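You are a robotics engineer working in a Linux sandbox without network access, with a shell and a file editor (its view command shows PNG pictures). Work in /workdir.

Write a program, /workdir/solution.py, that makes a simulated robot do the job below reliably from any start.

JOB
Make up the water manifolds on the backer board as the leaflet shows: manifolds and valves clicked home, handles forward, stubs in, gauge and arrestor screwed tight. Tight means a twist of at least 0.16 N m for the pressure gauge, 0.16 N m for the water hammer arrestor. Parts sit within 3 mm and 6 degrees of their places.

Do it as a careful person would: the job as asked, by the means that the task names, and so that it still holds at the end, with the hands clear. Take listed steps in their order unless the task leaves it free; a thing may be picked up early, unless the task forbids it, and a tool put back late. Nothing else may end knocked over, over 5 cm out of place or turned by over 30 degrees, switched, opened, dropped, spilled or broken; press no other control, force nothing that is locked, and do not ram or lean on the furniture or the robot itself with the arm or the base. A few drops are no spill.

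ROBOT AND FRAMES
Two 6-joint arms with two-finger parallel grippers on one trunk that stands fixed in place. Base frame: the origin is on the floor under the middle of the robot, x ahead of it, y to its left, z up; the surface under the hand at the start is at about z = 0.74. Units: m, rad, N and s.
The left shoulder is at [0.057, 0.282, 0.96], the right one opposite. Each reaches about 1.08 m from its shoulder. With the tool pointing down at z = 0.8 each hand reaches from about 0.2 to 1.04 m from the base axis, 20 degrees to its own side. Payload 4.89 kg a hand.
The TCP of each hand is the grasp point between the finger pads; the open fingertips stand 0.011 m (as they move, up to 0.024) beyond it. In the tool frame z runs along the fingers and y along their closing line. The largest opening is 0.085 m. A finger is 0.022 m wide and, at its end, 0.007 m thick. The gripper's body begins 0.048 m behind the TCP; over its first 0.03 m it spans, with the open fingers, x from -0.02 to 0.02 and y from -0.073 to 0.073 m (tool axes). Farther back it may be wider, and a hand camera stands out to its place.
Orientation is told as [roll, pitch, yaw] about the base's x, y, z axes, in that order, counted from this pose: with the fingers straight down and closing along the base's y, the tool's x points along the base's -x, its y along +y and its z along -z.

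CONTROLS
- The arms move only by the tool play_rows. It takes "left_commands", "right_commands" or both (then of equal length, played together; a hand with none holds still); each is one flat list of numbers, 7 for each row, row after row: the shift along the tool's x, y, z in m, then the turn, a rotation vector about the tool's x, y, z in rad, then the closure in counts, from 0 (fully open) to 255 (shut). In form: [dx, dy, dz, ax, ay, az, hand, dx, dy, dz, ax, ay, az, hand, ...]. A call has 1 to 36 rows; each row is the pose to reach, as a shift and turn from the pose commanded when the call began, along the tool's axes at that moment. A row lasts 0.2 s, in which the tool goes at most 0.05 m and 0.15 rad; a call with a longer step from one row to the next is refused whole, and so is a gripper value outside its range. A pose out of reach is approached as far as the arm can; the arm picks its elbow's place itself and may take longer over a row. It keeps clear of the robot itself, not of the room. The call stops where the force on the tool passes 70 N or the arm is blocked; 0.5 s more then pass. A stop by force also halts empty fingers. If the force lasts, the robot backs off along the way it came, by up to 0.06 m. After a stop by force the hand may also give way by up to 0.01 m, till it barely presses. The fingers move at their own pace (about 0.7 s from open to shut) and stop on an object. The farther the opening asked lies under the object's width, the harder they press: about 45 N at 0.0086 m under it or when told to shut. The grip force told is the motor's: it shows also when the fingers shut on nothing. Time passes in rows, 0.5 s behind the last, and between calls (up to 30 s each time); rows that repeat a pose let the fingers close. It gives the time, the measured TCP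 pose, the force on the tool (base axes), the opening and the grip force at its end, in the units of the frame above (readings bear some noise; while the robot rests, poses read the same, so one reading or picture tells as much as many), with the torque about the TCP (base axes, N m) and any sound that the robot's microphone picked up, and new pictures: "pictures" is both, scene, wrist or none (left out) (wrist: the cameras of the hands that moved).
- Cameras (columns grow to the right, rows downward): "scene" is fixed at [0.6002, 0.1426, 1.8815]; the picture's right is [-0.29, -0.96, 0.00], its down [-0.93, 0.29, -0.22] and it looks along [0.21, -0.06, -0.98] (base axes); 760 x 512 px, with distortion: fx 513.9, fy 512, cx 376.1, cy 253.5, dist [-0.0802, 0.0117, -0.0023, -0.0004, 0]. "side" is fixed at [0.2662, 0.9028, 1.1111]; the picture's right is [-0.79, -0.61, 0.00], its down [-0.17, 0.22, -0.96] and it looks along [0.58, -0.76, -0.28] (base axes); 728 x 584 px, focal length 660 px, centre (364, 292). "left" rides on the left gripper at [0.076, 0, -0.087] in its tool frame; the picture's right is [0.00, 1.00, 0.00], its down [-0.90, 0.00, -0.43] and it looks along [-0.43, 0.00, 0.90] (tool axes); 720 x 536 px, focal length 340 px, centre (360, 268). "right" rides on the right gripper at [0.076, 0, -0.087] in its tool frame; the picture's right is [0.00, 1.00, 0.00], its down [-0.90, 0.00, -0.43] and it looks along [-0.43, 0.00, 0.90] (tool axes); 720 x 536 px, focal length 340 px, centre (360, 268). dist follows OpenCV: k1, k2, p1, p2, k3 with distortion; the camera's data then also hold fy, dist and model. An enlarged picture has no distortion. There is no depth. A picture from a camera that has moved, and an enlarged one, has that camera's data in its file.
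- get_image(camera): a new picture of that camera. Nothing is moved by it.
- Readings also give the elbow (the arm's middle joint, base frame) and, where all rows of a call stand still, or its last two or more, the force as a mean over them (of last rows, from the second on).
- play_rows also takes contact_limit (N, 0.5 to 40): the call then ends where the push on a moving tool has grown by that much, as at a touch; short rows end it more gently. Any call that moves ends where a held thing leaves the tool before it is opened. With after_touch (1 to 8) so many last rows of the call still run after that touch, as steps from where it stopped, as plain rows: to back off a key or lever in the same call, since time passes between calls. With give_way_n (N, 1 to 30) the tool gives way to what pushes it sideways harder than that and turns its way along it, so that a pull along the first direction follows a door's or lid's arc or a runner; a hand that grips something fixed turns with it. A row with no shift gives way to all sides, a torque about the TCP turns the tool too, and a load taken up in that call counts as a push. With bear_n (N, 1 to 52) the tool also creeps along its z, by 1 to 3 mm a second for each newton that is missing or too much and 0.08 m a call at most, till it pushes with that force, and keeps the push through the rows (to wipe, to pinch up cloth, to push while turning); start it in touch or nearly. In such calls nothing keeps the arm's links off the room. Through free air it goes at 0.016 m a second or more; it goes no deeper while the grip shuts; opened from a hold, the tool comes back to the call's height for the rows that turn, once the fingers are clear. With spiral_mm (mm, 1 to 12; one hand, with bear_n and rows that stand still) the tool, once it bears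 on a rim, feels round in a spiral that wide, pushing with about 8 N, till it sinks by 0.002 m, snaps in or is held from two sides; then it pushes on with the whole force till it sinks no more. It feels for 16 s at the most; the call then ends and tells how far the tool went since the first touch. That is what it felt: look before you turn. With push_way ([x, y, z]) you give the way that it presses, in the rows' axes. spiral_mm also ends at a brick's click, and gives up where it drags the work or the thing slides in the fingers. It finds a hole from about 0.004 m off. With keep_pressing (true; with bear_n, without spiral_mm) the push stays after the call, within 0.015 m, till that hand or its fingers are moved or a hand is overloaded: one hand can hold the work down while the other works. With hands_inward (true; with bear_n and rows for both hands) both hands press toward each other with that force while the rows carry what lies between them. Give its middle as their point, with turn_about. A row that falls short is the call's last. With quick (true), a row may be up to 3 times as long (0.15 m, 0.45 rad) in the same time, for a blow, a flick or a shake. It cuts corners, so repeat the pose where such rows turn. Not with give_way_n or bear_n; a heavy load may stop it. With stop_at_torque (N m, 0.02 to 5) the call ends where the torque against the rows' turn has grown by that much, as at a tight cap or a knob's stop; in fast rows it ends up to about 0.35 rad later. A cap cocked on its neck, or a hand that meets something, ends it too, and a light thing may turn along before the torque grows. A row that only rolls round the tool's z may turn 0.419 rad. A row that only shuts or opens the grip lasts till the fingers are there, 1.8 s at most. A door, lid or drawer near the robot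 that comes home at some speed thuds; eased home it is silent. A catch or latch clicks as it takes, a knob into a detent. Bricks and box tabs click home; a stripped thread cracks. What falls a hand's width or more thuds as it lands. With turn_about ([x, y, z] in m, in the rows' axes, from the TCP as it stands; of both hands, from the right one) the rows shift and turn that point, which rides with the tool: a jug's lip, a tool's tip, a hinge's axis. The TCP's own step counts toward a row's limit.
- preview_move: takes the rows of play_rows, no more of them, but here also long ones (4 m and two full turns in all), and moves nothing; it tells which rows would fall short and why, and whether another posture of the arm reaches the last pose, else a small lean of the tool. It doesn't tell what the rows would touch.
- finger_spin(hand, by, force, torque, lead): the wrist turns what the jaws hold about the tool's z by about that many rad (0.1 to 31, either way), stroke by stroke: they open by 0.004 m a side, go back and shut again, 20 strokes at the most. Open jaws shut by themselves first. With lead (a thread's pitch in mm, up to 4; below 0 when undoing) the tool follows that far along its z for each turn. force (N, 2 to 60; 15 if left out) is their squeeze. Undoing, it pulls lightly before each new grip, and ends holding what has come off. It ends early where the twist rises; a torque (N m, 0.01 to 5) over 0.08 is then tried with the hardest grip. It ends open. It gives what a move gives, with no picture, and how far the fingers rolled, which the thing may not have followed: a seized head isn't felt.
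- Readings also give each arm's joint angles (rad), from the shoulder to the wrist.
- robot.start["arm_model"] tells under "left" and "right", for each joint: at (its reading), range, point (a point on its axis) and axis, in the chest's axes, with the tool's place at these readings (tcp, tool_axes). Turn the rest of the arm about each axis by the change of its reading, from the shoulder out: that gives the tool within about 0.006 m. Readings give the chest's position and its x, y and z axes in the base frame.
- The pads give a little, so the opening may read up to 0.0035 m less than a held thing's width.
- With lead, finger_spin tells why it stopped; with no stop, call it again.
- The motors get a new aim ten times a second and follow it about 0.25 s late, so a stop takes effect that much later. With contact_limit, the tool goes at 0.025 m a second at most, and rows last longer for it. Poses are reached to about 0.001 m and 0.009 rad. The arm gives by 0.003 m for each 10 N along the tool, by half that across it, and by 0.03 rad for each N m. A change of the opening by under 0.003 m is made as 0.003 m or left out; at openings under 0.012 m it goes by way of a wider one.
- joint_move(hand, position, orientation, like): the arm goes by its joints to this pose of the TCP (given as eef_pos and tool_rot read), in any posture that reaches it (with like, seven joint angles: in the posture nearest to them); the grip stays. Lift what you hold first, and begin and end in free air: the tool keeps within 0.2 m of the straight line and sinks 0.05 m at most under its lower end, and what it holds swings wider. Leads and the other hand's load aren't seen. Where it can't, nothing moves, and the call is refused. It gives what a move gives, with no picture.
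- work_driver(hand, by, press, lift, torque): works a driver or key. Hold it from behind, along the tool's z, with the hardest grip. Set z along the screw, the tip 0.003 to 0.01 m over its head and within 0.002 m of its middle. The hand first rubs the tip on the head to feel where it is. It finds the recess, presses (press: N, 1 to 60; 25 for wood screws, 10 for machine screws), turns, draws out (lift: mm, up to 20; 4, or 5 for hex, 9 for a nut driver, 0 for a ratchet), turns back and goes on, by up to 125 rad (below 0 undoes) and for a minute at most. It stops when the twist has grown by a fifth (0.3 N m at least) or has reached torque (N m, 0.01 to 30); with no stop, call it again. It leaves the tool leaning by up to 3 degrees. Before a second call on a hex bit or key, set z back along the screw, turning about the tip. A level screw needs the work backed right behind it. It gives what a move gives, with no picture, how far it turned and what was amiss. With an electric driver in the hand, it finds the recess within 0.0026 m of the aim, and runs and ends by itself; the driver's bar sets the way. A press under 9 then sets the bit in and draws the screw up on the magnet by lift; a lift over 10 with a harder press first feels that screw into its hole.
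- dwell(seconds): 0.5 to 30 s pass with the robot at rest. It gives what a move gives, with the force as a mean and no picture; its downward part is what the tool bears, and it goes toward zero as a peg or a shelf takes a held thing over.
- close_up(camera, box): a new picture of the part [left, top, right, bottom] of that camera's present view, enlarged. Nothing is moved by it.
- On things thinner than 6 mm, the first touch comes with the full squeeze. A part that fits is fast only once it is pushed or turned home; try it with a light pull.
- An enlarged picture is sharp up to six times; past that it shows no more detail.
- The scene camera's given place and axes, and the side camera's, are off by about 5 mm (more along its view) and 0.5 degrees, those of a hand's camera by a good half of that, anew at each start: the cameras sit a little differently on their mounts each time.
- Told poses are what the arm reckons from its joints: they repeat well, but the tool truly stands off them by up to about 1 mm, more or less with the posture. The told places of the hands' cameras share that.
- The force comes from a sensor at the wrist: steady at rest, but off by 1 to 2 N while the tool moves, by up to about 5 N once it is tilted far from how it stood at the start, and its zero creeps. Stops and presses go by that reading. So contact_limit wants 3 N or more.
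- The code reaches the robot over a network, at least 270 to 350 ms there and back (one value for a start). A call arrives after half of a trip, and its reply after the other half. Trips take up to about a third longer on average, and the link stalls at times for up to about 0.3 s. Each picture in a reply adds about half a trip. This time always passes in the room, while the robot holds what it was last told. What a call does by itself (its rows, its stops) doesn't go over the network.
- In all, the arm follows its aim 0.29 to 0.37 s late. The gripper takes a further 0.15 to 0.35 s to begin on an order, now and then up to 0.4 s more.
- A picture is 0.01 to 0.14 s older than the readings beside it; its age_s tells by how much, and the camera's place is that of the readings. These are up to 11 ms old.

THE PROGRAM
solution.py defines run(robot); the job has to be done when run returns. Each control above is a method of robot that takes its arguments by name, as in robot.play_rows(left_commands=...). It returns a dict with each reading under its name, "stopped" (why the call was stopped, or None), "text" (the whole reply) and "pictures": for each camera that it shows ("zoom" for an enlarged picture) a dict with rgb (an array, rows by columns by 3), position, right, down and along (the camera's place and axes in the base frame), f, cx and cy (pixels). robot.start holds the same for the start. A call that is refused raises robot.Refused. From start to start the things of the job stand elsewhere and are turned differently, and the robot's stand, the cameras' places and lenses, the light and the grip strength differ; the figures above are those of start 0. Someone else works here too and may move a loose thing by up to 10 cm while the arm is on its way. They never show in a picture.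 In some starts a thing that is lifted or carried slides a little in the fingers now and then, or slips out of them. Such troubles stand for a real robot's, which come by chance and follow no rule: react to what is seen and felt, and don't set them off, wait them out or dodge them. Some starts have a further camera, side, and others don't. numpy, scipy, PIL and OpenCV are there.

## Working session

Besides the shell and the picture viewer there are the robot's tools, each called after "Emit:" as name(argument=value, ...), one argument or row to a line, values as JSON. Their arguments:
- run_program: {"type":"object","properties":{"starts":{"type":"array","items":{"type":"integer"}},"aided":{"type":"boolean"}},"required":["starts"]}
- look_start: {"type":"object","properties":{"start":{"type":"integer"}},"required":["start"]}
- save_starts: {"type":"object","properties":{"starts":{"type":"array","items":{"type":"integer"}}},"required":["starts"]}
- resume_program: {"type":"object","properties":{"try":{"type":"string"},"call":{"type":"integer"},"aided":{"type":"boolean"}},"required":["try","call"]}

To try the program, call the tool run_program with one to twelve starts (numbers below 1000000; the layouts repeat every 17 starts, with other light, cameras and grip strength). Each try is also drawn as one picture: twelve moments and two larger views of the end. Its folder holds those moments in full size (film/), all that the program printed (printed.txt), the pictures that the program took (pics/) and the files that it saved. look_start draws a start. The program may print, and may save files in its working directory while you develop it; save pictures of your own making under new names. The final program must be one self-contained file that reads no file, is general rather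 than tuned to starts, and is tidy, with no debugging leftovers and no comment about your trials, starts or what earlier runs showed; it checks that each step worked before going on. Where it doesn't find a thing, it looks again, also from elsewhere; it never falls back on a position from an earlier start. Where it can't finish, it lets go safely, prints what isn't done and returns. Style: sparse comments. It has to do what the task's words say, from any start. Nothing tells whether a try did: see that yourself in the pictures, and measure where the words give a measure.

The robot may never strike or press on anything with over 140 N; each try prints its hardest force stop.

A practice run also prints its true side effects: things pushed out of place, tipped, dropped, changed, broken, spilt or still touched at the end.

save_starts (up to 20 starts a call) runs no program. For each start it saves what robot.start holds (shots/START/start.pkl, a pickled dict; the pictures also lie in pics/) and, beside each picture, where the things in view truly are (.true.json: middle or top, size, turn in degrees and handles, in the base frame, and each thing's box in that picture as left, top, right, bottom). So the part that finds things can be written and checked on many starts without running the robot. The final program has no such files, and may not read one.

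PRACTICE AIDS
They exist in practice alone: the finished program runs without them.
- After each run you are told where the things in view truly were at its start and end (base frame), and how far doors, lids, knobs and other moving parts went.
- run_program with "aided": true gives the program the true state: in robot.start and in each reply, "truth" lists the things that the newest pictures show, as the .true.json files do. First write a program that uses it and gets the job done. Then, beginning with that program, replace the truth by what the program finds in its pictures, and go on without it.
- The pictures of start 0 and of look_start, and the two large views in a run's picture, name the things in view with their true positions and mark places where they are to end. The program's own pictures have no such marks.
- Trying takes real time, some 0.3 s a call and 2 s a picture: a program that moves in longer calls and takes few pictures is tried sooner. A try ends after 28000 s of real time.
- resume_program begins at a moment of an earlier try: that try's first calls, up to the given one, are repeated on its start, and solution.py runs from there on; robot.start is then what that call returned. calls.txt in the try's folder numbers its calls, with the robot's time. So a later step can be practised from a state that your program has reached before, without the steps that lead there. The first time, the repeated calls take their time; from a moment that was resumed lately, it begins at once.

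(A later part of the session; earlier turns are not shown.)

```bash
cd /workdir; ls; wc -l src/*.py tools/*.py exp/*.py; ls runs
```

```text
exp
pics
runs
shots
solution.py
src
start0
tmp
tools
   86 src/a_geom.py
  173 src/b_shapes.py
  272 src/c_vision.py
  117 src/d_arm.py
  181 src/e_things.py
   85 src/f_terrain.py
  189 src/g_bench.py
   12 tools/dbg.py
   17 tools/fake.py
   12 tools/mont.py
    9 tools/truth.py
   12 tools/util.py
   85 exp/base.py
   32 exp/e1.py
   33 exp/e2.py
   33 exp/e3.py
   16 exp/e4.py
 1364 total
002_start0
003_start2
004_start0
004_start12
004_start13
004_start8
005_start2
```

```bash
cd /workdir; cat src/a_geom.py src/b_shapes.py
```

```text
"""Makes up the water supply board: manifolds, gauge and arrestor, valves, pipe stubs."""
import functools
import itertools

import cv2
import numpy as np
from scipy import ndimage
from scipy.spatial import ConvexHull
from scipy.spatial.transform import Rotation

MM = 0.001
DEG = np.pi / 180
EX, EY, EZ = np.eye(3)
DOWN = np.diag([-1.0, 1.0, -1.0, 1.0])
inv = np.linalg.inv
norm = np.linalg.norm


class Setback(Exception):
    """A step did not work; it may be tried again."""


# ---------------------------------------------------------------- poses

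def unit(v):
    v = np.asarray(v, float)
    return v / np.maximum(norm(v, axis=-1, keepdims=True), 1e-12)


def pose(axes, place):
    axes, place = np.asarray(axes, float), np.asarray(place, float)
    T = np.zeros(np.broadcast_shapes(axes.shape[:-2], place.shape[:-1]) + (4, 4))
    T[..., :3, :3], T[..., :3, 3], T[..., 3, 3] = axes, place, 1
    return T


def shift(v):
    return pose(np.eye(3), v)


def spin(vector):
    vector = np.asarray(vector, float)
    axes = Rotation.from_rotvec(vector.reshape(-1, 3)).as_matrix()
    return pose(axes.reshape(vector.shape[:-1] + (3, 3)), np.zeros(3))


def turn(axis, angle):
    return spin(np.multiply.outer(angle, axis))


def rotvec(T):
    return Rotation.from_matrix(T[..., :3, :3]).as_rotvec()


def apply(T, points):
    points = np.asarray(points, float)
    if points.ndim == 1:
        return T[..., :3, :3] @ points + T[..., :3, 3]
    return points @ np.swapaxes(T[..., :3, :3], -1, -2) + T[..., None, :3, 3]


def about(point, T):
    return shift(point) @ T @ shift(-np.asarray(point))


def swing(a, b):
    """The shortest turn that takes direction a to direction b."""
    axis = np.cross(a, b)
    return spin(unit(axis) * np.arctan2(norm(axis), np.dot(a, b)))


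def between(A, B, share):
    share = np.asarray(share, float)[..., None]
    T = A @ spin(share * rotvec(inv(A) @ B))
    T[..., :3, 3] = A[:3, 3] + share * (B[:3, 3] - A[:3, 3])
    return T


def gap(A, B):
    return norm(A[:3, 3] - B[:3, 3]), norm(rotvec(inv(A) @ B))


def lean(T):
    return np.arccos(np.clip(T[..., 2, 2], -1, 1))


# ---------------------------------------------------------------- shapes (sizes in mm)

WOOD, RED, BLUE, BRASS, COPPER, BLACK, WHITE, UNKNOWN = range(8)


def box(x, y, z, bevel=0.0):
    corners = np.array(list(itertools.product(x, y, z)), float)
    inward = np.sign(corners.mean(0) - corners) * bevel
    return np.vstack([corners + inward * (1 - axis) for axis in np.eye(3)]) * MM


def lathe(*profile, sides=24, at=(0, 0, 0), axis=EZ):
    angle = np.arange(sides) * 2 * np.pi / sides
    rings = [np.c_[r * np.cos(angle), r * np.sin(angle), np.full(sides, z)] for r, z in profile]
    return (apply(swing(EZ, axis), np.vstack(rings)) + at) * MM


class Shape:
    """A union of convex solids, with sample points on its faces and edges."""

    def __init__(self, solids, spacing=3):
        self.stuff = np.array([stuff for _, stuff in solids])
        self.planes, self.balls, corners, edges, faces = [], [], [], [], []
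        for k, (points, _) in enumerate(solids):
            hull = ConvexHull(points)
            middle = (points.min(0) + points.max(0)) / 2
            self.planes.append(np.unique(hull.equations.round(7), axis=0))
            self.balls.append((middle, norm(points - middle, axis=1).max()))
            corners.append(points[hull.vertices])
            edges += [(*row, k) for row in self.sample_edges(hull, spacing * MM)]
            faces += [(*row, k) for row in self.sample_faces(hull, spacing * MM)]
        self.solids, self.corners = corners, np.vstack(corners)
        self.middle = (self.corners.min(0) + self.corners.max(0)) / 2
        self.radius = norm(self.corners - self.middle, axis=1).max()
        self.edge_at, self.edge_way, self.edge_sides, self.edge_solid = map(np.array, zip(*edges))
        at, normal, solid = map(np.array, zip(*faces))
        bare = np.random.default_rng(0).permutation(np.flatnonzero(self.distance(at + 0.03 * MM * normal) > 0))
        self.skin, self.skin_normal, self.skin_stuff = at[bare], normal[bare], self.stuff[solid[bare]]

    @staticmethod
    def sample_edges(hull, spacing):
        normals = hull.equations[:, :3]
        for i, k in np.argwhere(hull.neighbors > np.arange(len(normals))[:, None]):
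            j = hull.neighbors[i, k]
            if normals[i] @ normals[j] < 0.9999:
                a, b = hull.points[np.delete(hull.simplices[i], k)]
                count = int(norm(b - a) / spacing + 0.65)
                for n in range(count):
                    yield a + (b - a) * (n + 0.5) / count, unit(b - a), normals[[i, j]]

    @staticmethod
    def sample_faces(hull, spacing):
        a, b, c = hull.points[hull.simplices].transpose(1, 0, 2)
        area = np.cumsum(norm(np.cross(b - a, c - a), axis=1)) / 2
        n = np.arange(int(area[-1] / spacing ** 2) + 1) + 0.5
        face = np.searchsorted(area, n / len(n) * area[-1])
        u, v = np.sqrt(n * 0.75488 % 1)[:, None], (n * 0.56984 % 1)[:, None]
        return zip(a[face] * (1 - u) + u * (b[face] * (1 - v) + c[face] * v), hull.equations[face, :3])

    def distance(self, points):
        return np.min([(points @ p[:, :3].T + p[:, 3]).max(-1) for p in self.planes], axis=0)

    def cast(self, origin, rays):
        """Distance to the first solid along each unit ray, and which solid it is."""
        depth, which = np.full(len(rays), np.inf), np.full(len(rays), -1)
        for k, (planes, (middle, radius)) in enumerate(zip(self.planes, self.balls)):
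            to = middle - origin
            near = np.flatnonzero(to @ to - (rays @ to) ** 2 < radius ** 2)
            if len(near):
                slope = rays[near] @ planes[:, :3].T + 1e-12
                t = -(planes[:, :3] @ origin + planes[:, 3]) / slope
                enter, leave = np.where(slope < 0, t, -np.inf).max(1), np.where(slope > 0, t, np.inf).min(1)
                hit = (enter < leave) & (enter > 0) & (enter < depth[near])
                depth[near[hit]], which[near[hit]] = enter[hit], k
        return depth, which


ROW = {BLUE: 50, RED: -50}
LENGTH = {BLUE: 310, RED: 200}
OUTLETS = {BLUE: (40, 95, 150, 205), RED: (40, 95)}
LEAFLET_LEAN = turn(EX, 62 * DEG)
LEAFLET_INK = ((38, 165, 15, 78), (-145, -65, 25, 55), (-170, -110, 105, 140), (40, 95, 105, 140),
               (-75, -25, 108, 130), (-180, -115, 212, 235), (-85, -20, 220, 240), (-190, 110, 283, 300))
LEAFLET_BLANK = ((-205, -160, 10, 90), (-42, 28, 10, 80), (173, 205, 10, 180), (104, 200, 100, 180),
                 (5, 30, 130, 165), (-75, 30, 72, 84), (120, 200, 280, 302))
INLET_END, CLIP_FLOOR, BOSS_TOP, OUTLET_TOP, STUD_TOP = -155, 26, 34, 56, 47


def board_shape():
    solids = [(box((-190, 190), (-95, 95), (0, 18)), WOOD)]
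    for colour, y in ROW.items():
        start, end = INLET_END, INLET_END + LENGTH[colour]
        solids.append((box((start + 30, end - 30), (y - 9, y + 9), (17, 18.1)), colour))
        for x, out in ((start, -1), (end, 1)):
            solids.append((box((x - 20 * out, x + 5 * out), (y - 30, y + 30), (17, 26), 0.6), BLACK))
            solids.append((box((x + out, x + 5 * out), (y - 18, y + 18), (25, 32), 0.6), BLACK))
            for s in (-1, 1):
                solids.append((box((x - 19 * out, x - 3 * out), (y + 15.5 * s, y + 19 * s), (25, 40)), BLACK))
    return Shape(solids, 6)


def manifold_shape(colour):
    """x runs from the body's inlet end, z from its underside."""
    length = LENGTH[colour]
    solids = [(box((0, length), (-13, 13), (0, 26), 1), BRASS),
              (box((length - 79, length - 51), (-13.1, 13.1), (4, 26.1)), colour),
              (lathe((8, -1), (8, 21), (7, 22), at=(0, 0, 13), axis=-EX), COPPER),
              (lathe((5.8, 33), (5.8, 45.5), (4.7, STUD_TOP), at=(length - 30, 0, 0)), BRASS)]
    for x in OUTLETS[colour]:
        solids.append((lathe((8, 33), (8, 54.8), (6.8, OUTLET_TOP), at=(x, 0, 0)), COPPER))
    for x in (*OUTLETS[colour], length - 30):
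        solids.append((lathe((12, 25), (12, BOSS_TOP), sides=6)[:, [1, 0, 2]] + x * MM * EX, BRASS))
    return Shape(solids, 4)


def valve_shape(colour):
    """Both ends are alike; the handle is on the side of -y."""
    solids = [(lathe((12.5, -11), (12.5, 11)), BRASS),
              (lathe((4.5, 10), (4.5, 22), axis=-EY), BRASS),
              (box((-17, 17), (-28.5, -21.5), (-5, 5), 2), colour)]
    for s in (-1, 1):
        solids.append((lathe((13.5, 10.5 * s), (13.5, 32 * s)), colour))
        solids.append((lathe((8.5, 31 * s), (8.5, 32.05 * s)), colour))
    return Shape(solids)


def stub_shape(colour, foot=-45):
    return Shape([(lathe((8, foot), (8, 45)), colour), (lathe((5.8, foot - 0.05), (5.8, 45.05)), colour)])


def gauge_shape():
    return Shape([(lathe((12.1, 0), (12.1, 14), sides=6), BRASS),
                  (lathe((6.3, 13), (6.3, 22)), BRASS),
                  (lathe((21.4, 21), (21.4, 40.5), (20.4, 41.8)), BLACK),
                  (lathe((19.2, 41), (19.2, 42)), WHITE)])


def arrestor_shape():
    return Shape([(lathe((12.1, 0), (12.1, 14), sides=6), BRASS),
                  (lathe((9.3, 14), (14, 24), (14, 76.5), (9.3, 84.5)), COPPER)])


def leaflet_shape():
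    """The sheet with the prop behind it; y points away from the reader."""
    sheet = apply(LEAFLET_LEAN, box((-212, 212), (0, 310), (-3, 0)))
    return Shape([(np.vstack([sheet, sheet * [1, 1, 0]]), WOOD)], 15)


def fingertip(width):
    """How far the fingertips stand beyond the TCP at this opening."""
    return np.sqrt(0.05715 ** 2 - (width / 2 - 0.005) ** 2) - 0.0327


@functools.cache
def gripper_shape(width):
    tip, half = fingertip(width * MM) / MM, width / 2
    knuckle = (54 + 0.1 * width, -63 - 0.27 * width)
    solids = [box((-20, 20), (-42, 42), (-100, -60)), box((-20, 20), (-22, 22), (-62, -48)),
              lathe((38, -190), (38, -98), sides=12), box((-56, -28), (-18, 18), (-120, -81)),
              box((62, 96), (-18, 18), (-116, -80)), box((36, 64), (-8, 8), (-124, -100))]
    for s in (-1, 1):
        def block(x, y0, y1, z0, z1):
            return box((-x, x), (s * y0, s * y1), (z0, z1))
        heel = block(14, half + 19, half + 32, tip - 57, tip - 44)
        hinge = block(19.5, half + 1, half + 14, tip - 51, tip - 38)
        solids += [np.vstack([block(8.5, half, half + 7, tip - 1, tip), block(11, half, half + 7, tip - 38, tip - 2.5),
                              block(8, half, half + 13.5, tip - 38, tip - 6)]),
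                   np.vstack([hinge, heel]),
                   np.vstack([hinge, block(19.5, 6, 20, -84, -70)]),
                   np.vstack([heel, block(14, knuckle[0] - 6, knuckle[0] + 11, knuckle[1] - 6, knuckle[1] + 6)])]
    return Shape([(points, BLACK) for points in solids], 4)
```

```bash
cd /workdir; cat src/c_vision.py
```

```text
# ---------------------------------------------------------------- seeing

def ramp(x, low, high):
    return np.clip((x - low) / (high - low), 0, 1)


def camera_pose(picture):
    axes = np.array([picture[k] for k in ('right', 'down', 'along')]).T
    return pose(Rotation.from_matrix(axes).as_matrix(), picture['position'])


def stitched(pictures, directions, f):
    """One picture from enlargements of a fixed camera; later ones cover earlier ones."""
    low, high = directions.min(0) * f, directions.max(0) * f
    size = (high - low).astype(int)
    rgb, seen = np.zeros((*size[::-1], 3), np.uint8), np.zeros(size[::-1], np.uint8)
    for picture in pictures:
        k = f / picture['f']
        warp = np.c_[k * np.eye(2), -low - 0.5 - k * (np.array([picture['cx'], picture['cy']]) - 0.5)]
        cv2.warpAffine(picture['rgb'], warp, size, rgb, borderMode=cv2.BORDER_TRANSPARENT)
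        cv2.warpAffine(np.ones(picture['rgb'].shape[:2], np.uint8), warp, size, seen, borderMode=cv2.BORDER_TRANSPARENT)
    return {**pictures[0], 'rgb': rgb, 'seen': seen, 'f': f, 'cx': -low[0], 'cy': -low[1]}


class View:
    """One undistorted picture. Colours are judged against the bench's tint in that camera."""

    def __init__(self, picture, tint, mount=np.eye(4)):
        self.told = camera_pose(picture)
        self.frame = self.told @ mount
        self.f, self.centre, self.tint = picture['f'], np.array([picture['cx'], picture['cy']]) - 0.5, tint
        self.levels = [picture['rgb'].astype(np.float32)]
        for _ in range(4):
            self.levels.append(cv2.pyrDown(self.levels[-1]))
        self.levels[0] = cv2.GaussianBlur(self.levels[0], (0, 0), 0.7)
        self.size = np.array(picture['rgb'].shape[1::-1])
        self.seen = picture.get('seen', np.ones(self.size[::-1], np.uint8))
        self.blockers = []

    @property
    def eye(self):
        return self.frame[:3, 3]

    def project(self, points):
        local = (points - self.eye) @ self.frame[:3, :3]
        return local[..., :2] / np.maximum(local[..., 2:], 1e-3) * self.f + self.centre

    def holds(self, uv, margin=1):
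        inside = np.clip(uv, margin, self.size - 1 - margin)
        return (inside == uv).all(-1) & (self.seen[inside[..., 1].astype(int), inside[..., 0].astype(int)] > 0)

    def at_height(self, uv, z):
        rays = np.c_[(uv - self.centre) / self.f, np.ones(len(uv))] @ self.frame[:3, :3].T
        return self.eye + rays * (z - self.eye[2]) / np.minimum(rays[:, 2:], -1e-3)

    def pixel(self, point):
        return max((point - self.eye) @ self.frame[:3, 2], 0.03) / self.f

    def level(self, point, size):
        return int(np.clip(np.log2(size / self.pixel(point)) + 0.3, 0, 4))

    def colours(self, uv, level=0):
        return cv2.remap(self.levels[level], (uv / 2 ** level).astype(np.float32), None, cv2.INTER_LINEAR,
                         borderMode=cv2.BORDER_REPLICATE)

    def likeness(self, rgb):
        """How much each colour looks like each stuff, from 0 to 1."""
        r, g, b = np.moveaxis(np.log((rgb + 4) / (self.tint + 4)).astype(np.float32), -1, 0)
        hue, strength = np.degrees(np.arctan2(b - g, r - g)), np.hypot(b - g, r - g)
        light = np.exp(np.maximum(np.maximum(r, g), b - 0.2))
        lit, glare = ramp(rgb.max(-1), 12, 28), ramp(rgb[..., :2].min(-1), 235, 250)
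        pale = ramp(rgb.max(-1), 150, 240)
        red = ramp(hue, -25, -13) * ramp(hue, 55, 35) * ramp(r - g + 0.09 * pale, 0.16, 0.32) * lit
        blue = ramp(b - r + 0.08 * pale, 0.45, 0.65) * lit
        copper = ramp(hue, -68, -56) * ramp(hue, -11, -23) * ramp(strength, 0.17, 0.32) * lit
        brass = ramp(hue, -52, -64) * ramp(g - b + np.maximum(g - r, 0), 0.17, 0.36) * lit
        plain = 1 - np.maximum(np.maximum(red, blue), np.maximum(copper, brass))
        black = ramp(light, 0.78, 0.5) * plain
        white = ramp(rgb[..., 2], *np.minimum(self.tint[2] * np.array([1.1, 1.4]), [215, 245])) * plain
        return np.stack([plain - black, red, blue, np.maximum(brass, 0.55 * glare), copper, black, white,
                         np.zeros_like(red)], axis=-1)

    def hidden(self, points, blockers):
        covered = np.zeros(len(points), bool)
        for shape, T in [*self.blockers, *blockers]:
            eye, local = apply(inv(T), self.eye), apply(inv(T), points)
            rays, to = unit(local - eye), shape.middle - eye
            if (to @ to - (rays @ to) ** 2 < shape.radius ** 2).any():
                covered |= shape.cast(eye, rays)[0] < norm(local - eye, axis=1) - 0.5 * MM
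        return covered


class StuffMap:
    """A coarse map of a view's stuffs, less those that known things account for."""

    def __init__(self, view, near, known=(), size=1.5 * MM):
        level = view.level(near, size)
        self.view, self.scale = view, 2 ** level
        self.map = view.likeness(view.levels[level])
        self.open = view.seen[::self.scale, ::self.scale].copy()
        self.open[[0, -1]] = self.open[:, [0, -1]] = 0
        unexplained = np.ones((UNKNOWN + 1, *self.open.shape), np.uint8)
        for shape, T in view.blockers:
            for corners in shape.solids:
                self.blank(self.open, apply(T, corners))
        for shape, T in known:
            for corners, stuff in zip(shape.solids, shape.stuff):
                self.blank(unexplained[stuff if stuff != WOOD else UNKNOWN], apply(T, corners))
        self.map *= np.moveaxis(unexplained * self.open, 0, -1)

    def blank(self, mask, corners):
        if ((corners - self.view.eye) @ self.view.frame[:3, 2] > 0.01).all():
            uv = (self.view.project(corners) / self.scale).round().astype(np.int32)
            cv2.fillConvexPoly(mask, cv2.convexHull(uv), 0)

    def read(self, points, stuff):
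        uv = self.view.project(points)
        u, v = np.moveaxis(np.clip(uv / self.scale + 0.5, 0, np.array(self.open.shape[::-1]) - 1).astype(int), -1, 0)
        return self.map[v, u, stuff], self.open[v, u]

    def score(self, shape, poses, count=40):
        """How well the colours suit each pose: each stuff where it belongs, and not just outside."""
        stuffs = [s for s in np.unique(shape.skin_stuff) if s != UNKNOWN]
        index = np.concatenate([np.resize(np.flatnonzero(shape.skin_stuff == s), count) for s in stuffs])
        area = np.array([(shape.skin_stuff == s).mean() for s in stuffs])
        stuff, halo = shape.skin_stuff[index], shape.skin[index] + 4 * MM * shape.skin_normal[index]
        outside = (shape.distance(halo) > 3 * MM) & (stuff != WOOD)
        scores = []
        for T in np.array_split(poses, len(poses) // 1500 + 1):
            at = apply(T, shape.skin[index])
            facing = (shape.skin_normal[index] @ np.swapaxes(T[:, :3, :3], 1, 2) * unit(self.view.eye - at)).sum(-1)
            like, seen = self.read(at, stuff)
            weight = np.maximum(facing, 1e-6).reshape(len(T), -1, count)
            match = (np.where(seen, like, 0.4).reshape(weight.shape) * weight).sum(2) / weight.sum(2)
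            share = np.sqrt(weight.sum(2) * area)
            leak, _ = self.read(apply(T, halo), stuff)
            rim = np.maximum(0.4 - abs(facing), 0) * outside
            scores.append(np.exp((share * np.log(match + 0.02)).sum(1) / share.sum(1))
                          * (1 - 0.8 * (leak * rim).sum(1) / (rim.sum(1) + 1e-6)))
        return np.concatenate(scores)

    def spots(self, stuff, z, grid):
        v, u = np.nonzero(self.map[..., stuff] > 0.5)
        points = self.view.at_height(np.c_[u, v] * self.scale, z)
        return points[np.unique((points[:, :2] / grid).round() @ [1, 1e5], return_index=True)[1]]


def nudged(shape, T, twists):
    """Poses turned about the shape's middle and shifted, by twists in base axes."""
    return shift(twists[..., 3:]) @ about(apply(T, shape.middle), spin(twists[..., :3])) @ T


def polish(shape, T, maps, spread, rounds=6, tries=80):
    """Random search for the pose near T that suits the colours best."""
    rng = np.random.default_rng(0)
    for n in range(rounds):
        twists = rng.normal(size=(tries, 6)) * spread * 0.15 ** (n / rounds)
        twists[0] = 0
        poses = nudged(shape, T, twists)
        scores = np.mean([m.score(shape, poses, 100) for m in maps], axis=0)
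        T = poses[scores.argmax()]
    return T, scores.max()


def outline(shape, T, view, blockers, most=450):
    """Visible edge points with their directions along and across, and the stuffs on either side."""
    eye = apply(inv(T), view.eye)
    rays = unit(shape.edge_at - eye)
    front = np.einsum('eki,ei->ek', shape.edge_sides, rays) < 0
    sharp = (shape.edge_sides[:, 0] * shape.edge_sides[:, 1]).sum(1) < 0.6
    keep = (front[:, 0] != front[:, 1]) | (front.all(1) & sharp)
    keep &= (abs((rays * shape.edge_way).sum(1)) < 0.97) & view.holds(view.project(apply(T, shape.edge_at)), 4)
    index = np.random.default_rng(0).permutation(np.flatnonzero(keep))[:2 * most]
    at, way = shape.edge_at[index], shape.edge_way[index]
    across = unit(np.cross(way, rays[index]))
    depth, solid = shape.cast(eye, unit(np.vstack([at + s * 0.3 * MM * across for s in (0, -1, 1)]) - eye))
    solid = solid.reshape(3, -1)[1:].T
    keep = (depth[:len(at)] > norm(at - eye, axis=1) - 0.5 * MM) & (solid == shape.edge_solid[index, None]).any(1)
    at, way, across = apply(T, at), way @ T[:3, :3].T, across @ T[:3, :3].T
    keep &= ~view.hidden(np.vstack([at + s * 1.5 * MM * across for s in (-1, 1)]), blockers).reshape(2, -1).any(0)
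    keep = np.flatnonzero(keep)[:most]
    return at[keep], way[keep], across[keep], np.where(solid < 0, UNKNOWN, shape.stuff[solid])[keep]


def match_edges(shape, T, view, blockers, reach):
    """For each outline point: the plane of the picture's edge, the distance to it, and a weight."""
    at, way, across, stuff = outline(shape, T, view, blockers)
    if not len(at):
        return at, at, np.zeros(0), np.zeros(0)
    step = max(reach / 8, 0.7 * view.pixel(at.mean(0)))
    level, offsets = view.level(at.mean(0), step), np.arange(-12, 13)
    line = at[:, None] + offsets[:, None] * step * across[:, None]
    rgb = np.mean([view.colours(view.project(line + s * min(2 * step, 0.7 * MM) * way[:, None]), level)
                   for s in (-1, 0, 1)], axis=0)
    like, rows = view.likeness(rgb), np.arange(len(at))
    side = like[rows, :, stuff[:, 0]] - like[rows, :, stuff[:, 1]]
    change = np.clip(ndimage.correlate1d(side, [1, 1, 1, 0, 0, 0, -1, -1, -1], axis=1) / 3, 0, 1)
    slope = norm(np.gradient(rgb, axis=1), axis=2)
    contrast = ramp(slope / (ndimage.uniform_filter1d(rgb.mean(2), 7, axis=1) + 30), 0.01, 0.25) ** 0.5
    peak = (slope == ndimage.maximum_filter1d(slope, 3, axis=1)) & (abs(offsets) < 10)
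    merit = peak * contrast * (0.25 + 0.75 * change)
    best = np.clip((merit * np.exp(-offsets ** 2 / 90)).argmax(1), 1, len(offsets) - 2)
    before, here, after = (slope[rows, best + k] for k in (-1, 0, 1))
    fine = np.clip(0.5 * (after - before) / np.maximum(2 * here - before - after, 1e-6), -1, 1)
    normal = unit(np.cross(way, at + ((offsets[best] + fine) * step)[:, None] * across - view.eye))
    return at, normal, ((view.eye - at) * normal).sum(1), merit[rows, best]


def robust_step(jacobian, miss, weight, scale, pull, spread):
    """Least squares with outliers played down and a prior that pulls the step towards `pull`."""
    step = np.zeros(jacobian.shape[1])
    for s in (3, 2, 1.4, 1, 1):
        w = weight / (1 + ((miss - jacobian @ step) / (s * scale)) ** 2) ** 2 / (scale + 0.4 * MM) ** 2
        step = np.linalg.solve(jacobian.T * w @ jacobian + np.diag(spread ** -2.0),
                               jacobian.T * w @ miss + pull / spread ** 2)
    return step


def fit(shape, T, views, spread, blockers=(), reaches=(5, 3, 1.8, 1, 0.8)):
    """Draws the shape's outline onto the pictures' edges. Gives the pose and its edge support."""
    first = T
    for reach in np.array(reaches) * MM:
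        middle = apply(T, shape.middle)
        matches = [match_edges(shape, T, view, blockers, reach) for view in views]
        scale = np.concatenate([np.full(len(m[0]), max(reach / 5, view.pixel(middle)))
                                for m, view in zip(matches, views)])
        at, normal, miss, weight = map(np.concatenate, zip(*matches))
        if len(at) < 15:
            return T, 0.0
        jacobian = np.c_[np.cross(at - middle, normal), normal]
        pull = np.r_[rotvec(first @ inv(T)), apply(first, shape.middle) - middle]
        step = robust_step(jacobian, miss, weight, scale, pull, spread)
        T = nudged(shape, T, step)
    return T, np.mean((abs(miss - jacobian @ step) < scale + 0.3 * MM) & (weight > 0.05))


def colour_match(shape, T, views, blockers=()):
    """How far the visible faces have the colours that they should have."""
    found, wanted = [], []
    for view in views:
        at = apply(T, shape.skin)
        facing = (shape.skin_normal @ T[:3, :3].T * unit(view.eye - at)).sum(1)
        index = np.flatnonzero((facing > 0.3) & view.holds(view.project(at)) & (shape.skin_stuff != UNKNOWN))[:600]
        index = index[~view.hidden(at[index], [(shape, T), *blockers])]
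        if len(index):
            rgb = view.colours(view.project(at[None, index]), view.level(at[index[0]], 0.7 * MM))[0]
            wanted += list(shape.skin_stuff[index])
            found += list(view.likeness(rgb)[np.arange(len(index)), shape.skin_stuff[index]])
    if len(wanted) < 10:
        return 0.0
    count = np.bincount(wanted)
    match = np.bincount(wanted, found) / np.maximum(count, 1)
    return np.exp(np.average(np.log(match + 0.02), weights=np.sqrt(count)))


def fit_mount(shape, T, views, mount, blockers=()):
    """Fits a thing's pose together with the error of a hand camera's mount."""
    spread = np.r_[[0.1] * 3, [0.05] * 3, [0.4 * DEG] * 3, [3 * MM] * 3]
    for reach in np.array([9, 6, 4, 3, 2, 1.5, 1.5]) * MM:
        middle, rows = apply(T, shape.middle), []
        for view in views:
            at, normal, miss, weight = match_edges(shape, T, view, blockers, reach)
            local, way = apply(inv(view.frame), at), normal @ view.frame[:3, :3]
            rows.append((np.c_[np.cross(at - middle, normal), normal, -np.cross(local, way), -way], miss, weight))
        pull = np.r_[np.zeros(6), -rotvec(mount), -mount[:3, 3]]
        step = robust_step(*map(np.concatenate, zip(*rows)), max(reach / 4, 0.8 * MM), pull, spread)
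        T, mount = nudged(shape, T, step[:6]), mount @ shift(step[9:]) @ spin(step[6:9])
        for view in views:
            view.frame = view.told @ mount
    return T, mount
```

```bash
cd /workdir; cat src/d_arm.py src/e_things.py
```

```text
# ---------------------------------------------------------------- one arm

JOINT_LOW = np.array([-1.6, -1.2, 0.2, -0.9, 0.4, -2.88])
JOINT_HIGH = np.array([1.6, 1.8, 2.5, 4.4, np.pi - 0.4, 2.88])
FULL_WIDTH = 0.085
SHUT = 0.0


def paced(path, pace=1.0):
    """Row poses along a fine path, easing in and out and ending at rest."""
    moves = inv(path[:-1]) @ path[1:]
    load = np.maximum(norm(moves[:, :3, 3], axis=1) / 0.046, norm(rotvec(moves), axis=1) / 0.138) / pace
    along = np.r_[0, np.cumsum(load + 1e-9)]
    for count in itertools.count(1):
        k = np.arange(count)
        speed = np.minimum(np.minimum(0.45 * (k + 1), 0.3 * (count - k)), 1)
        if speed.sum() >= along[-1]:
            break
    place = np.interp(np.cumsum(speed) / speed.sum() * along[-1], along, np.arange(len(path)))
    index = np.minimum(place.astype(int), len(path) - 2)
    return [between(path[i], path[i + 1], p - i) for i, p in zip(index, place)] + [path[-1]]


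class Arm:
    def __init__(self, robot, name):
        self.robot, self.name, self.side = robot, name, 1 if name == 'left' else -1
        model = robot.start['arm_model'][name]
        points, axes = np.array(model['point']), np.array(model['axis'])
        self.base = points[0] + np.round(robot.start['chest position'], 3)
        self.upper, self.fore = (norm(np.cross(points[b] - points[a], axes[1])) for a, b in ((1, 3), (3, 4)))
        self.offset, self.wrist = abs((points[5] - points[0]) @ axes[1]), abs((points[6] - points[5]) @ axes[5])
        self.hand = abs((model['tcp'] - points[5]) @ axes[6])
        self.note(robot.start)
        self.opening = FULL_WIDTH
        self.picture = robot.start['pictures'][name]
        self.camera_places = [inv(self.tool) @ camera_pose(self.picture)]
        self.mount = np.eye(4)
        self.held, self.in_hand = None, None

    def note(self, reply):
        self.reply = reply
        axes = Rotation.from_euler('xyz', reply[self.name + '_tool_rot']).as_matrix()
        self.tool = pose(axes, reply[self.name + '_eef_pos']) @ DOWN
        self.width = reply[self.name + '_width']
        self.force = np.array(reply.get(self.name + '_mean force', reply[self.name + '_wrist_force']))

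    @property
    def told_camera(self):
        places = np.array(self.camera_places)
        return pose(Rotation.from_matrix(places[:, :3, :3]).mean().as_matrix(), places[:, :3, 3].mean(0))

    @property
    def camera(self):
        """The hand camera's place in the tool frame."""
        return self.told_camera @ self.mount

    def joints(self, T):
        """Joint angles for tool poses in the working posture, and whether they are within reach."""
        centre = T[..., :3, 3] - self.hand * T[..., :3, 2] - self.base
        out = np.maximum(np.hypot(centre[..., 0], centre[..., 1]), 2 * self.offset)
        heading = np.arctan2(centre[..., 1], centre[..., 0]) + self.side * np.arcsin(self.offset / out)
        local = turn(EZ, -heading) @ T
        pitch = np.arctan2(-local[..., 0, 2], -local[..., 2, 2])
        roll = np.arcsin(np.clip(local[..., 1, 2], -1, 1))
        r = np.sqrt(out ** 2 - self.offset ** 2) - self.wrist * np.cos(pitch)
        h = centre[..., 2] + self.wrist * np.sin(pitch)
        bend = np.clip((r * r + h * h - self.upper ** 2 - self.fore ** 2) / (2 * self.upper * self.fore), -1, 1)
        elbow = np.arccos(bend)
        lift = np.arctan2(r, h) - np.arctan2(self.fore * np.sin(elbow), self.upper + self.fore * bend)
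        rest = turn(EX, -roll) @ turn(EY, -pitch) @ local @ DOWN
        q = np.stack([-self.side * heading, lift, elbow, lift + elbow - pitch, np.pi / 2 + self.side * roll,
                      self.side * np.arctan2(rest[..., 1, 0], rest[..., 0, 0])], axis=-1)
        return q, ((q > JOINT_LOW) & (q < JOINT_HIGH)).all(-1)

    def links(self, q):
        """The tool's pose and the middles of the elbow and the three wrist joints."""
        q = np.moveaxis(q, -1, 0)
        upper = shift(self.base) @ turn(EZ, -self.side * q[0]) @ turn(EY, q[1])
        elbow = upper @ shift(self.upper * EZ) @ turn(EY, q[2])
        first = elbow @ shift(self.fore * EZ) @ turn(EY, -q[3])
        second = first @ shift(-self.side * self.offset * EY)
        third = second @ shift(self.wrist * EX) @ turn(EX, self.side * (q[4] - np.pi / 2))
        tool = third @ turn(EZ, self.side * q[5]) @ DOWN @ shift(self.hand * EZ)
        return tool, [joint[..., :3, 3] for joint in (elbow, first, second, third)]

    def joint_path(self, *poses):
        angles = self.joints(np.array(poses))[0]
        legs = [np.linspace(a, b, int(abs(b - a).sum() / 0.04) + 2)[1:] for a, b in zip(angles, angles[1:])]
        return self.links(np.vstack([angles[:1], *legs]))[0]

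    def play(self, poses, opening=None, **options):
        """Plays tool poses as rows; gives the reason for a stop, if any."""
        if opening is not None:
            self.opening = opening
        closure = int(np.clip(round(255 * (1 - self.opening / FULL_WIDTH)), 0, 255))
        start = self.tool
        for k in range(0, len(poses), 36):
            steps = inv(start) @ np.array(poses[k:k + 36])
            rows = np.c_[steps[:, :3, 3], rotvec(steps), np.full(len(steps), closure)]
            self.note(self.robot.play_rows(**{self.name + '_commands': rows.ravel().tolist()}, **options))
            if self.reply['stopped']:
                break
            start = start @ steps[-1]
        return self.reply['stopped']

    def glide(self, goal, pace=1.0, **options):
        return self.play(paced(between(self.tool, goal, np.linspace(0, 1, 9)), pace), **options)

    def creep(self, offset, step=1.2 * MM, **options):
        count = max(int(norm(offset) / step), 1)
        return self.play(shift(np.outer(np.arange(1, count + 1) / count, offset)) @ self.tool, **options)

    def grip(self, opening):
        self.play([self.tool], opening)
        self.play([self.tool])


# ---------------------------------------------------------------- the things on the bench

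BENCH_WIDTH = 1.235
BLOCK_TOP, HOLE_FLOOR = 36 * MM, 12 * MM
LYING = turn(EY, 90 * DEG)
RESTING = np.r_[1.5 * DEG, 1.5 * DEG, 10 * DEG, 8 * MM, 8 * MM, 1 * MM]
FOUND, SURE = 0.5, 0.7
ANYHOW = np.r_[[10 * DEG] * 3, [8 * MM] * 3]


class Kind:
    """A sort of thing: its shape, how it can lie, and where it can be gripped."""

    def __init__(self, name, shape, stuff, rests, holds=(), twins=(np.eye(4),), round=False, screwed=False):
        self.name, self.shape, self.stuff, self.holds, self.twins = name, shape, stuff, holds, twins
        self.round, self.screwed = round, screwed
        self.rests = [self.rested(R @ shift(-shape.middle * [not round, not round, 1]), 0) for R in rests]

    def rested(self, T, floor):
        return shift((floor - apply(T, self.shape.corners)[:, 2].min()) * EZ) @ T

    def guesses(self, stuffs, floor, near, within):
        """Resting poses that put the thing's telling colour on a spot of that colour."""
        shape, poses = self.shape, []
        for rest in self.rests:
            yaws = np.arange(0, 2 * np.pi, np.clip(7 * MM / shape.radius, 3 * DEG, 15 * DEG))
            pitch = max(7 * MM, shape.radius / 20)
            if self.round and abs(rest[2, 2]) > 0.99:
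                yaws, pitch = yaws[:1], 2.5 * MM
            own = apply(rest, shape.skin[shape.skin_stuff == self.stuff])
            own = own[own[:, 2] > own[:, 2].max() - 12 * MM]
            anchor = own[norm(own - own.mean(0), axis=1).argmin()]
            spots = stuffs.spots(self.stuff, floor + anchor[2], pitch)
            spots = spots[norm(spots[:, :2] - near[:2], axis=1) < within]
            poses.append((shift(spots)[:, None] @ turn(EZ, yaws) @ shift(-anchor) @ rest).reshape(-1, 4, 4))
        return np.concatenate(poses)

    def search(self, view, floors, near, within, count=1, known=()):
        """Up to `count` things of this kind in the view, as (pose, sureness), best first."""
        shape = self.shape
        stuffs = StuffMap(view, near, known, np.clip(shape.radius / 30, 1 * MM, 3 * MM))
        poses = np.concatenate([self.guesses(stuffs, floor, near, within) for floor in floors])
        if not len(poses):
            return []
        if len(poses) > 4000:
            poses = poses[np.argsort(-stuffs.score(shape, poses, 12))[:max(4000, len(poses) // 20)]]
        scores, middles, found = stuffs.score(shape, poses, 60), apply(poses, shape.middle), []
        spread = np.r_[0, 0, 5 * MM / shape.radius, 4 * MM, 4 * MM, 0]
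        while len(found) < count + 3 and scores.max() > 0.12:
            here, tried = norm((middles - middles[scores.argmax()])[:, :2], axis=1) < 30 * MM, []
            while len(tried) < 4 and (scores * here).max() > 0.05:
                T = poses[(scores * here).argmax()]
                alike = np.max([np.einsum('nij,ij->n', poses[:, :3, :3], (T @ twin)[:3, :3]) for twin in self.twins], 0)
                scores[here & (alike > 2.3)] = 0
                tried.append(self.refine(polish(shape, T, [stuffs], spread, 4, 50)[0], [view], RESTING, known))
            scores[here] = 0
            found.append(max(tried, key=lambda pair: pair[1]))
        best = []
        for T, sure in sorted(found, key=lambda pair: -pair[1]):
            if sure > FOUND and all(norm(apply(T, shape.middle) - apply(U, shape.middle)) > 0.02 for U, _ in best):
                best.append((T, sure))
        return best[:count]

    def refine(self, T, views, spread, blockers=(), **options):
        """The fitted pose and how sure that is, from 0 to 1."""
        starts = turn(EZ, np.arange(3 if self.screwed else 1) * 20 * DEG)
        T, support = max((fit(self.shape, T @ R, views, spread, blockers, **options) for R in starts),
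                         key=lambda pair: pair[1])
        return T, np.sqrt(support * colour_match(self.shape, T, views, blockers))


class Thing:
    def __init__(self, kind):
        self.kind, self.shape, self.name = kind, kind.shape, kind.name
        self.T = None
        self.seat = self.columns = None

    @property
    def middle(self):
        return apply(self.T, self.shape.middle)

    @property
    def body(self):
        return self.shape, self.T


def round_hold(at, radius, width=None):
    return dict(at=np.array(at) * MM, frame=np.eye(4), rolls=24, width=(width or 2 * radius) * MM)


def flat_hold(at, frame, width):
    return dict(at=np.array(at) * MM, frame=frame, rolls=2, width=width * MM)


def make_kinds():
    """All kinds, the easiest to recognise first."""
    upright, either_end = [np.eye(4)], (np.eye(4), turn(EY, np.pi))
    colours = ((BLUE, 'cold'), (RED, 'hot'))
    kinds = {'board': Kind('backer board', board_shape(), BLUE, upright),
             'leaflet': Kind('leaflet', leaflet_shape(), WOOD, upright),
             'block': Kind('stub block', Shape([(box((-86, 86), (-56, 56), (0, 36)), WOOD)], 8), WOOD, upright)}
    for colour, word in colours:
        middle, sides = LENGTH[colour] / 2 - 5, [turn(EX, s * 90 * DEG) for s in (-1, 1)]
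        holds = [flat_hold((middle, 0, 15), np.eye(4), 26), flat_hold((middle + 30, 0, 13), sides[0], 26),
                 round_hold((middle, 0, 46), 8)]
        kinds['manifold', colour] = Kind(word + ' manifold', manifold_shape(colour), colour, upright + sides, holds)
    for colour, word in colours:
        kinds['valve', colour] = Kind(word + ' valve', valve_shape(colour), colour,
                                      upright + [LYING @ turn(EZ, -8 * DEG)], [round_hold((0, 0, 21), 13.5)], either_end)
    kinds['arrestor'] = Kind('water hammer arrestor', arrestor_shape(), COPPER, upright + [turn(EY, 88 * DEG)],
                             [round_hold((0, 0, 50), 14)], round=True, screwed=True)
    kinds['gauge'] = Kind('pressure gauge', gauge_shape(), WHITE, upright, [round_hold((0, 0, 31), 21.4)],
                          round=True, screwed=True)
    for colour, word in colours:
        kinds['stub', colour] = Kind(word + ' stub', stub_shape(colour), colour, upright + [LYING],
                                     [round_hold((0, 0, 28), 8)], either_end, round=True)
        kinds['stub top', colour] = Kind(word + ' stub', stub_shape(colour, -21), colour, upright, round=True)
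    return kinds


def grid(xs, ys, z):
    x, y = np.meshgrid(xs, ys, indexing='ij')
    return np.stack([x, y, np.full(x.shape, z)], axis=-1)


def bench_tint(picture, top, board):
    """The bench top's colour in this picture."""
    view = View(picture, None)
    points = grid(np.arange(0.58, 1.0, 0.004), np.arange(-0.5, 0.55, 0.004), top)
    uv = view.project(points)
    seen = view.holds(uv)
    if view.eye[2] < top + 0.8:
        seen &= (uv[..., 1] - view.centre[1]) / view.f < 0.13
    if board.T is not None:
        seen &= board.shape.distance(apply(inv(board.T), points + 0.01 * EZ)) > 0.02
    return np.median(view.colours(uv)[seen], axis=0)


def find_edges(view, top):
    """The bench's front, right and left edges."""
    def rise(points):
        uv = view.project(points)
        rgb = np.log(view.colours(uv, view.level(points[0, 0], 4 * MM)) + 4)
        warm = np.ma.masked_array(2 * (rgb[..., 0] - rgb[..., 2]) + rgb[..., 1], ~view.holds(uv))
        steps = np.ma.median(np.clip(warm[6:] - warm[:-6], -0.8, 0.8), axis=1).filled(0)
        return np.pad(ndimage.uniform_filter1d(steps, 5), 3)
    xs, ys = np.arange(0.3, 0.72, 0.003), np.arange(-0.8, -0.42, 0.003)
    front = xs[rise(grid(xs, np.arange(-0.48, 0.48, 0.01), top)).argmax()]
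    ends = [rise(grid(np.arange(0.04, 0.45, 0.01) + front, ys + d, top).swapaxes(0, 1)) for d in (0, BENCH_WIDTH)]
    right = ys[(ends[0] - ends[1]).argmax()]
    return front, right, right + BENCH_WIDTH


def find_leaflet(view, top, known):
    """Matches the pattern of the leaflet's drawings and blank margins."""
    def sheet_points(patches):
        rng = np.random.default_rng(0)
        points = [rng.uniform((u0, v0, 0), (u1, v1, 0), (int(np.sqrt((u1 - u0) * (v1 - v0)) / 3), 3))
                  for u0, u1, v0, v1 in patches]
        return apply(LEAFLET_LEAN, np.vstack(points) * MM)
    stuffs = StuffMap(view, np.array([1.0, 0, top]), size=3 * MM)
    grey = view.levels[int(np.log2(stuffs.scale))][..., 1] + 1
    paper = cv2.morphologyEx(grey, cv2.MORPH_CLOSE, np.ones((35, 35)))
    stuffs.map[..., BLACK] = cv2.blur(ramp(grey / paper, 0.8, 0.5), (3, 3))
    for shape, T in known:
        stuffs.blank(stuffs.open, apply(T, shape.corners))
    ink, blank = sheet_points(LEAFLET_INK), sheet_points(LEAFLET_BLANK)

    def score(poses):
        (dark, seen), (soiled, clear) = (stuffs.read(apply(poses, points), BLACK) for points in (ink, blank))
        return np.where(seen, dark, 0.35).mean(-1) - np.where(clear, soiled, 0.15).mean(-1)
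    best, span = shift([1.0, 0, top]) @ turn(EZ, -90 * DEG), np.array([0.3, 0.3, 30 * DEG])
    for count in (41, 11, 11):
        steps = np.linspace(-1, 1, count)
        places = shift(grid(steps * span[0], steps * span[1], 0).reshape(-1, 3))
        poses = np.array([places @ best @ turn(EZ, yaw) for yaw in np.linspace(-1, 1, 11) * span[2]])
        scores = np.array([score(row) for row in poses])
        best, span = poses.reshape(-1, 4, 4)[scores.argmax()], span * [4 / count, 4 / count, 0.3]
    return best if scores.max() > 0.25 else None
```

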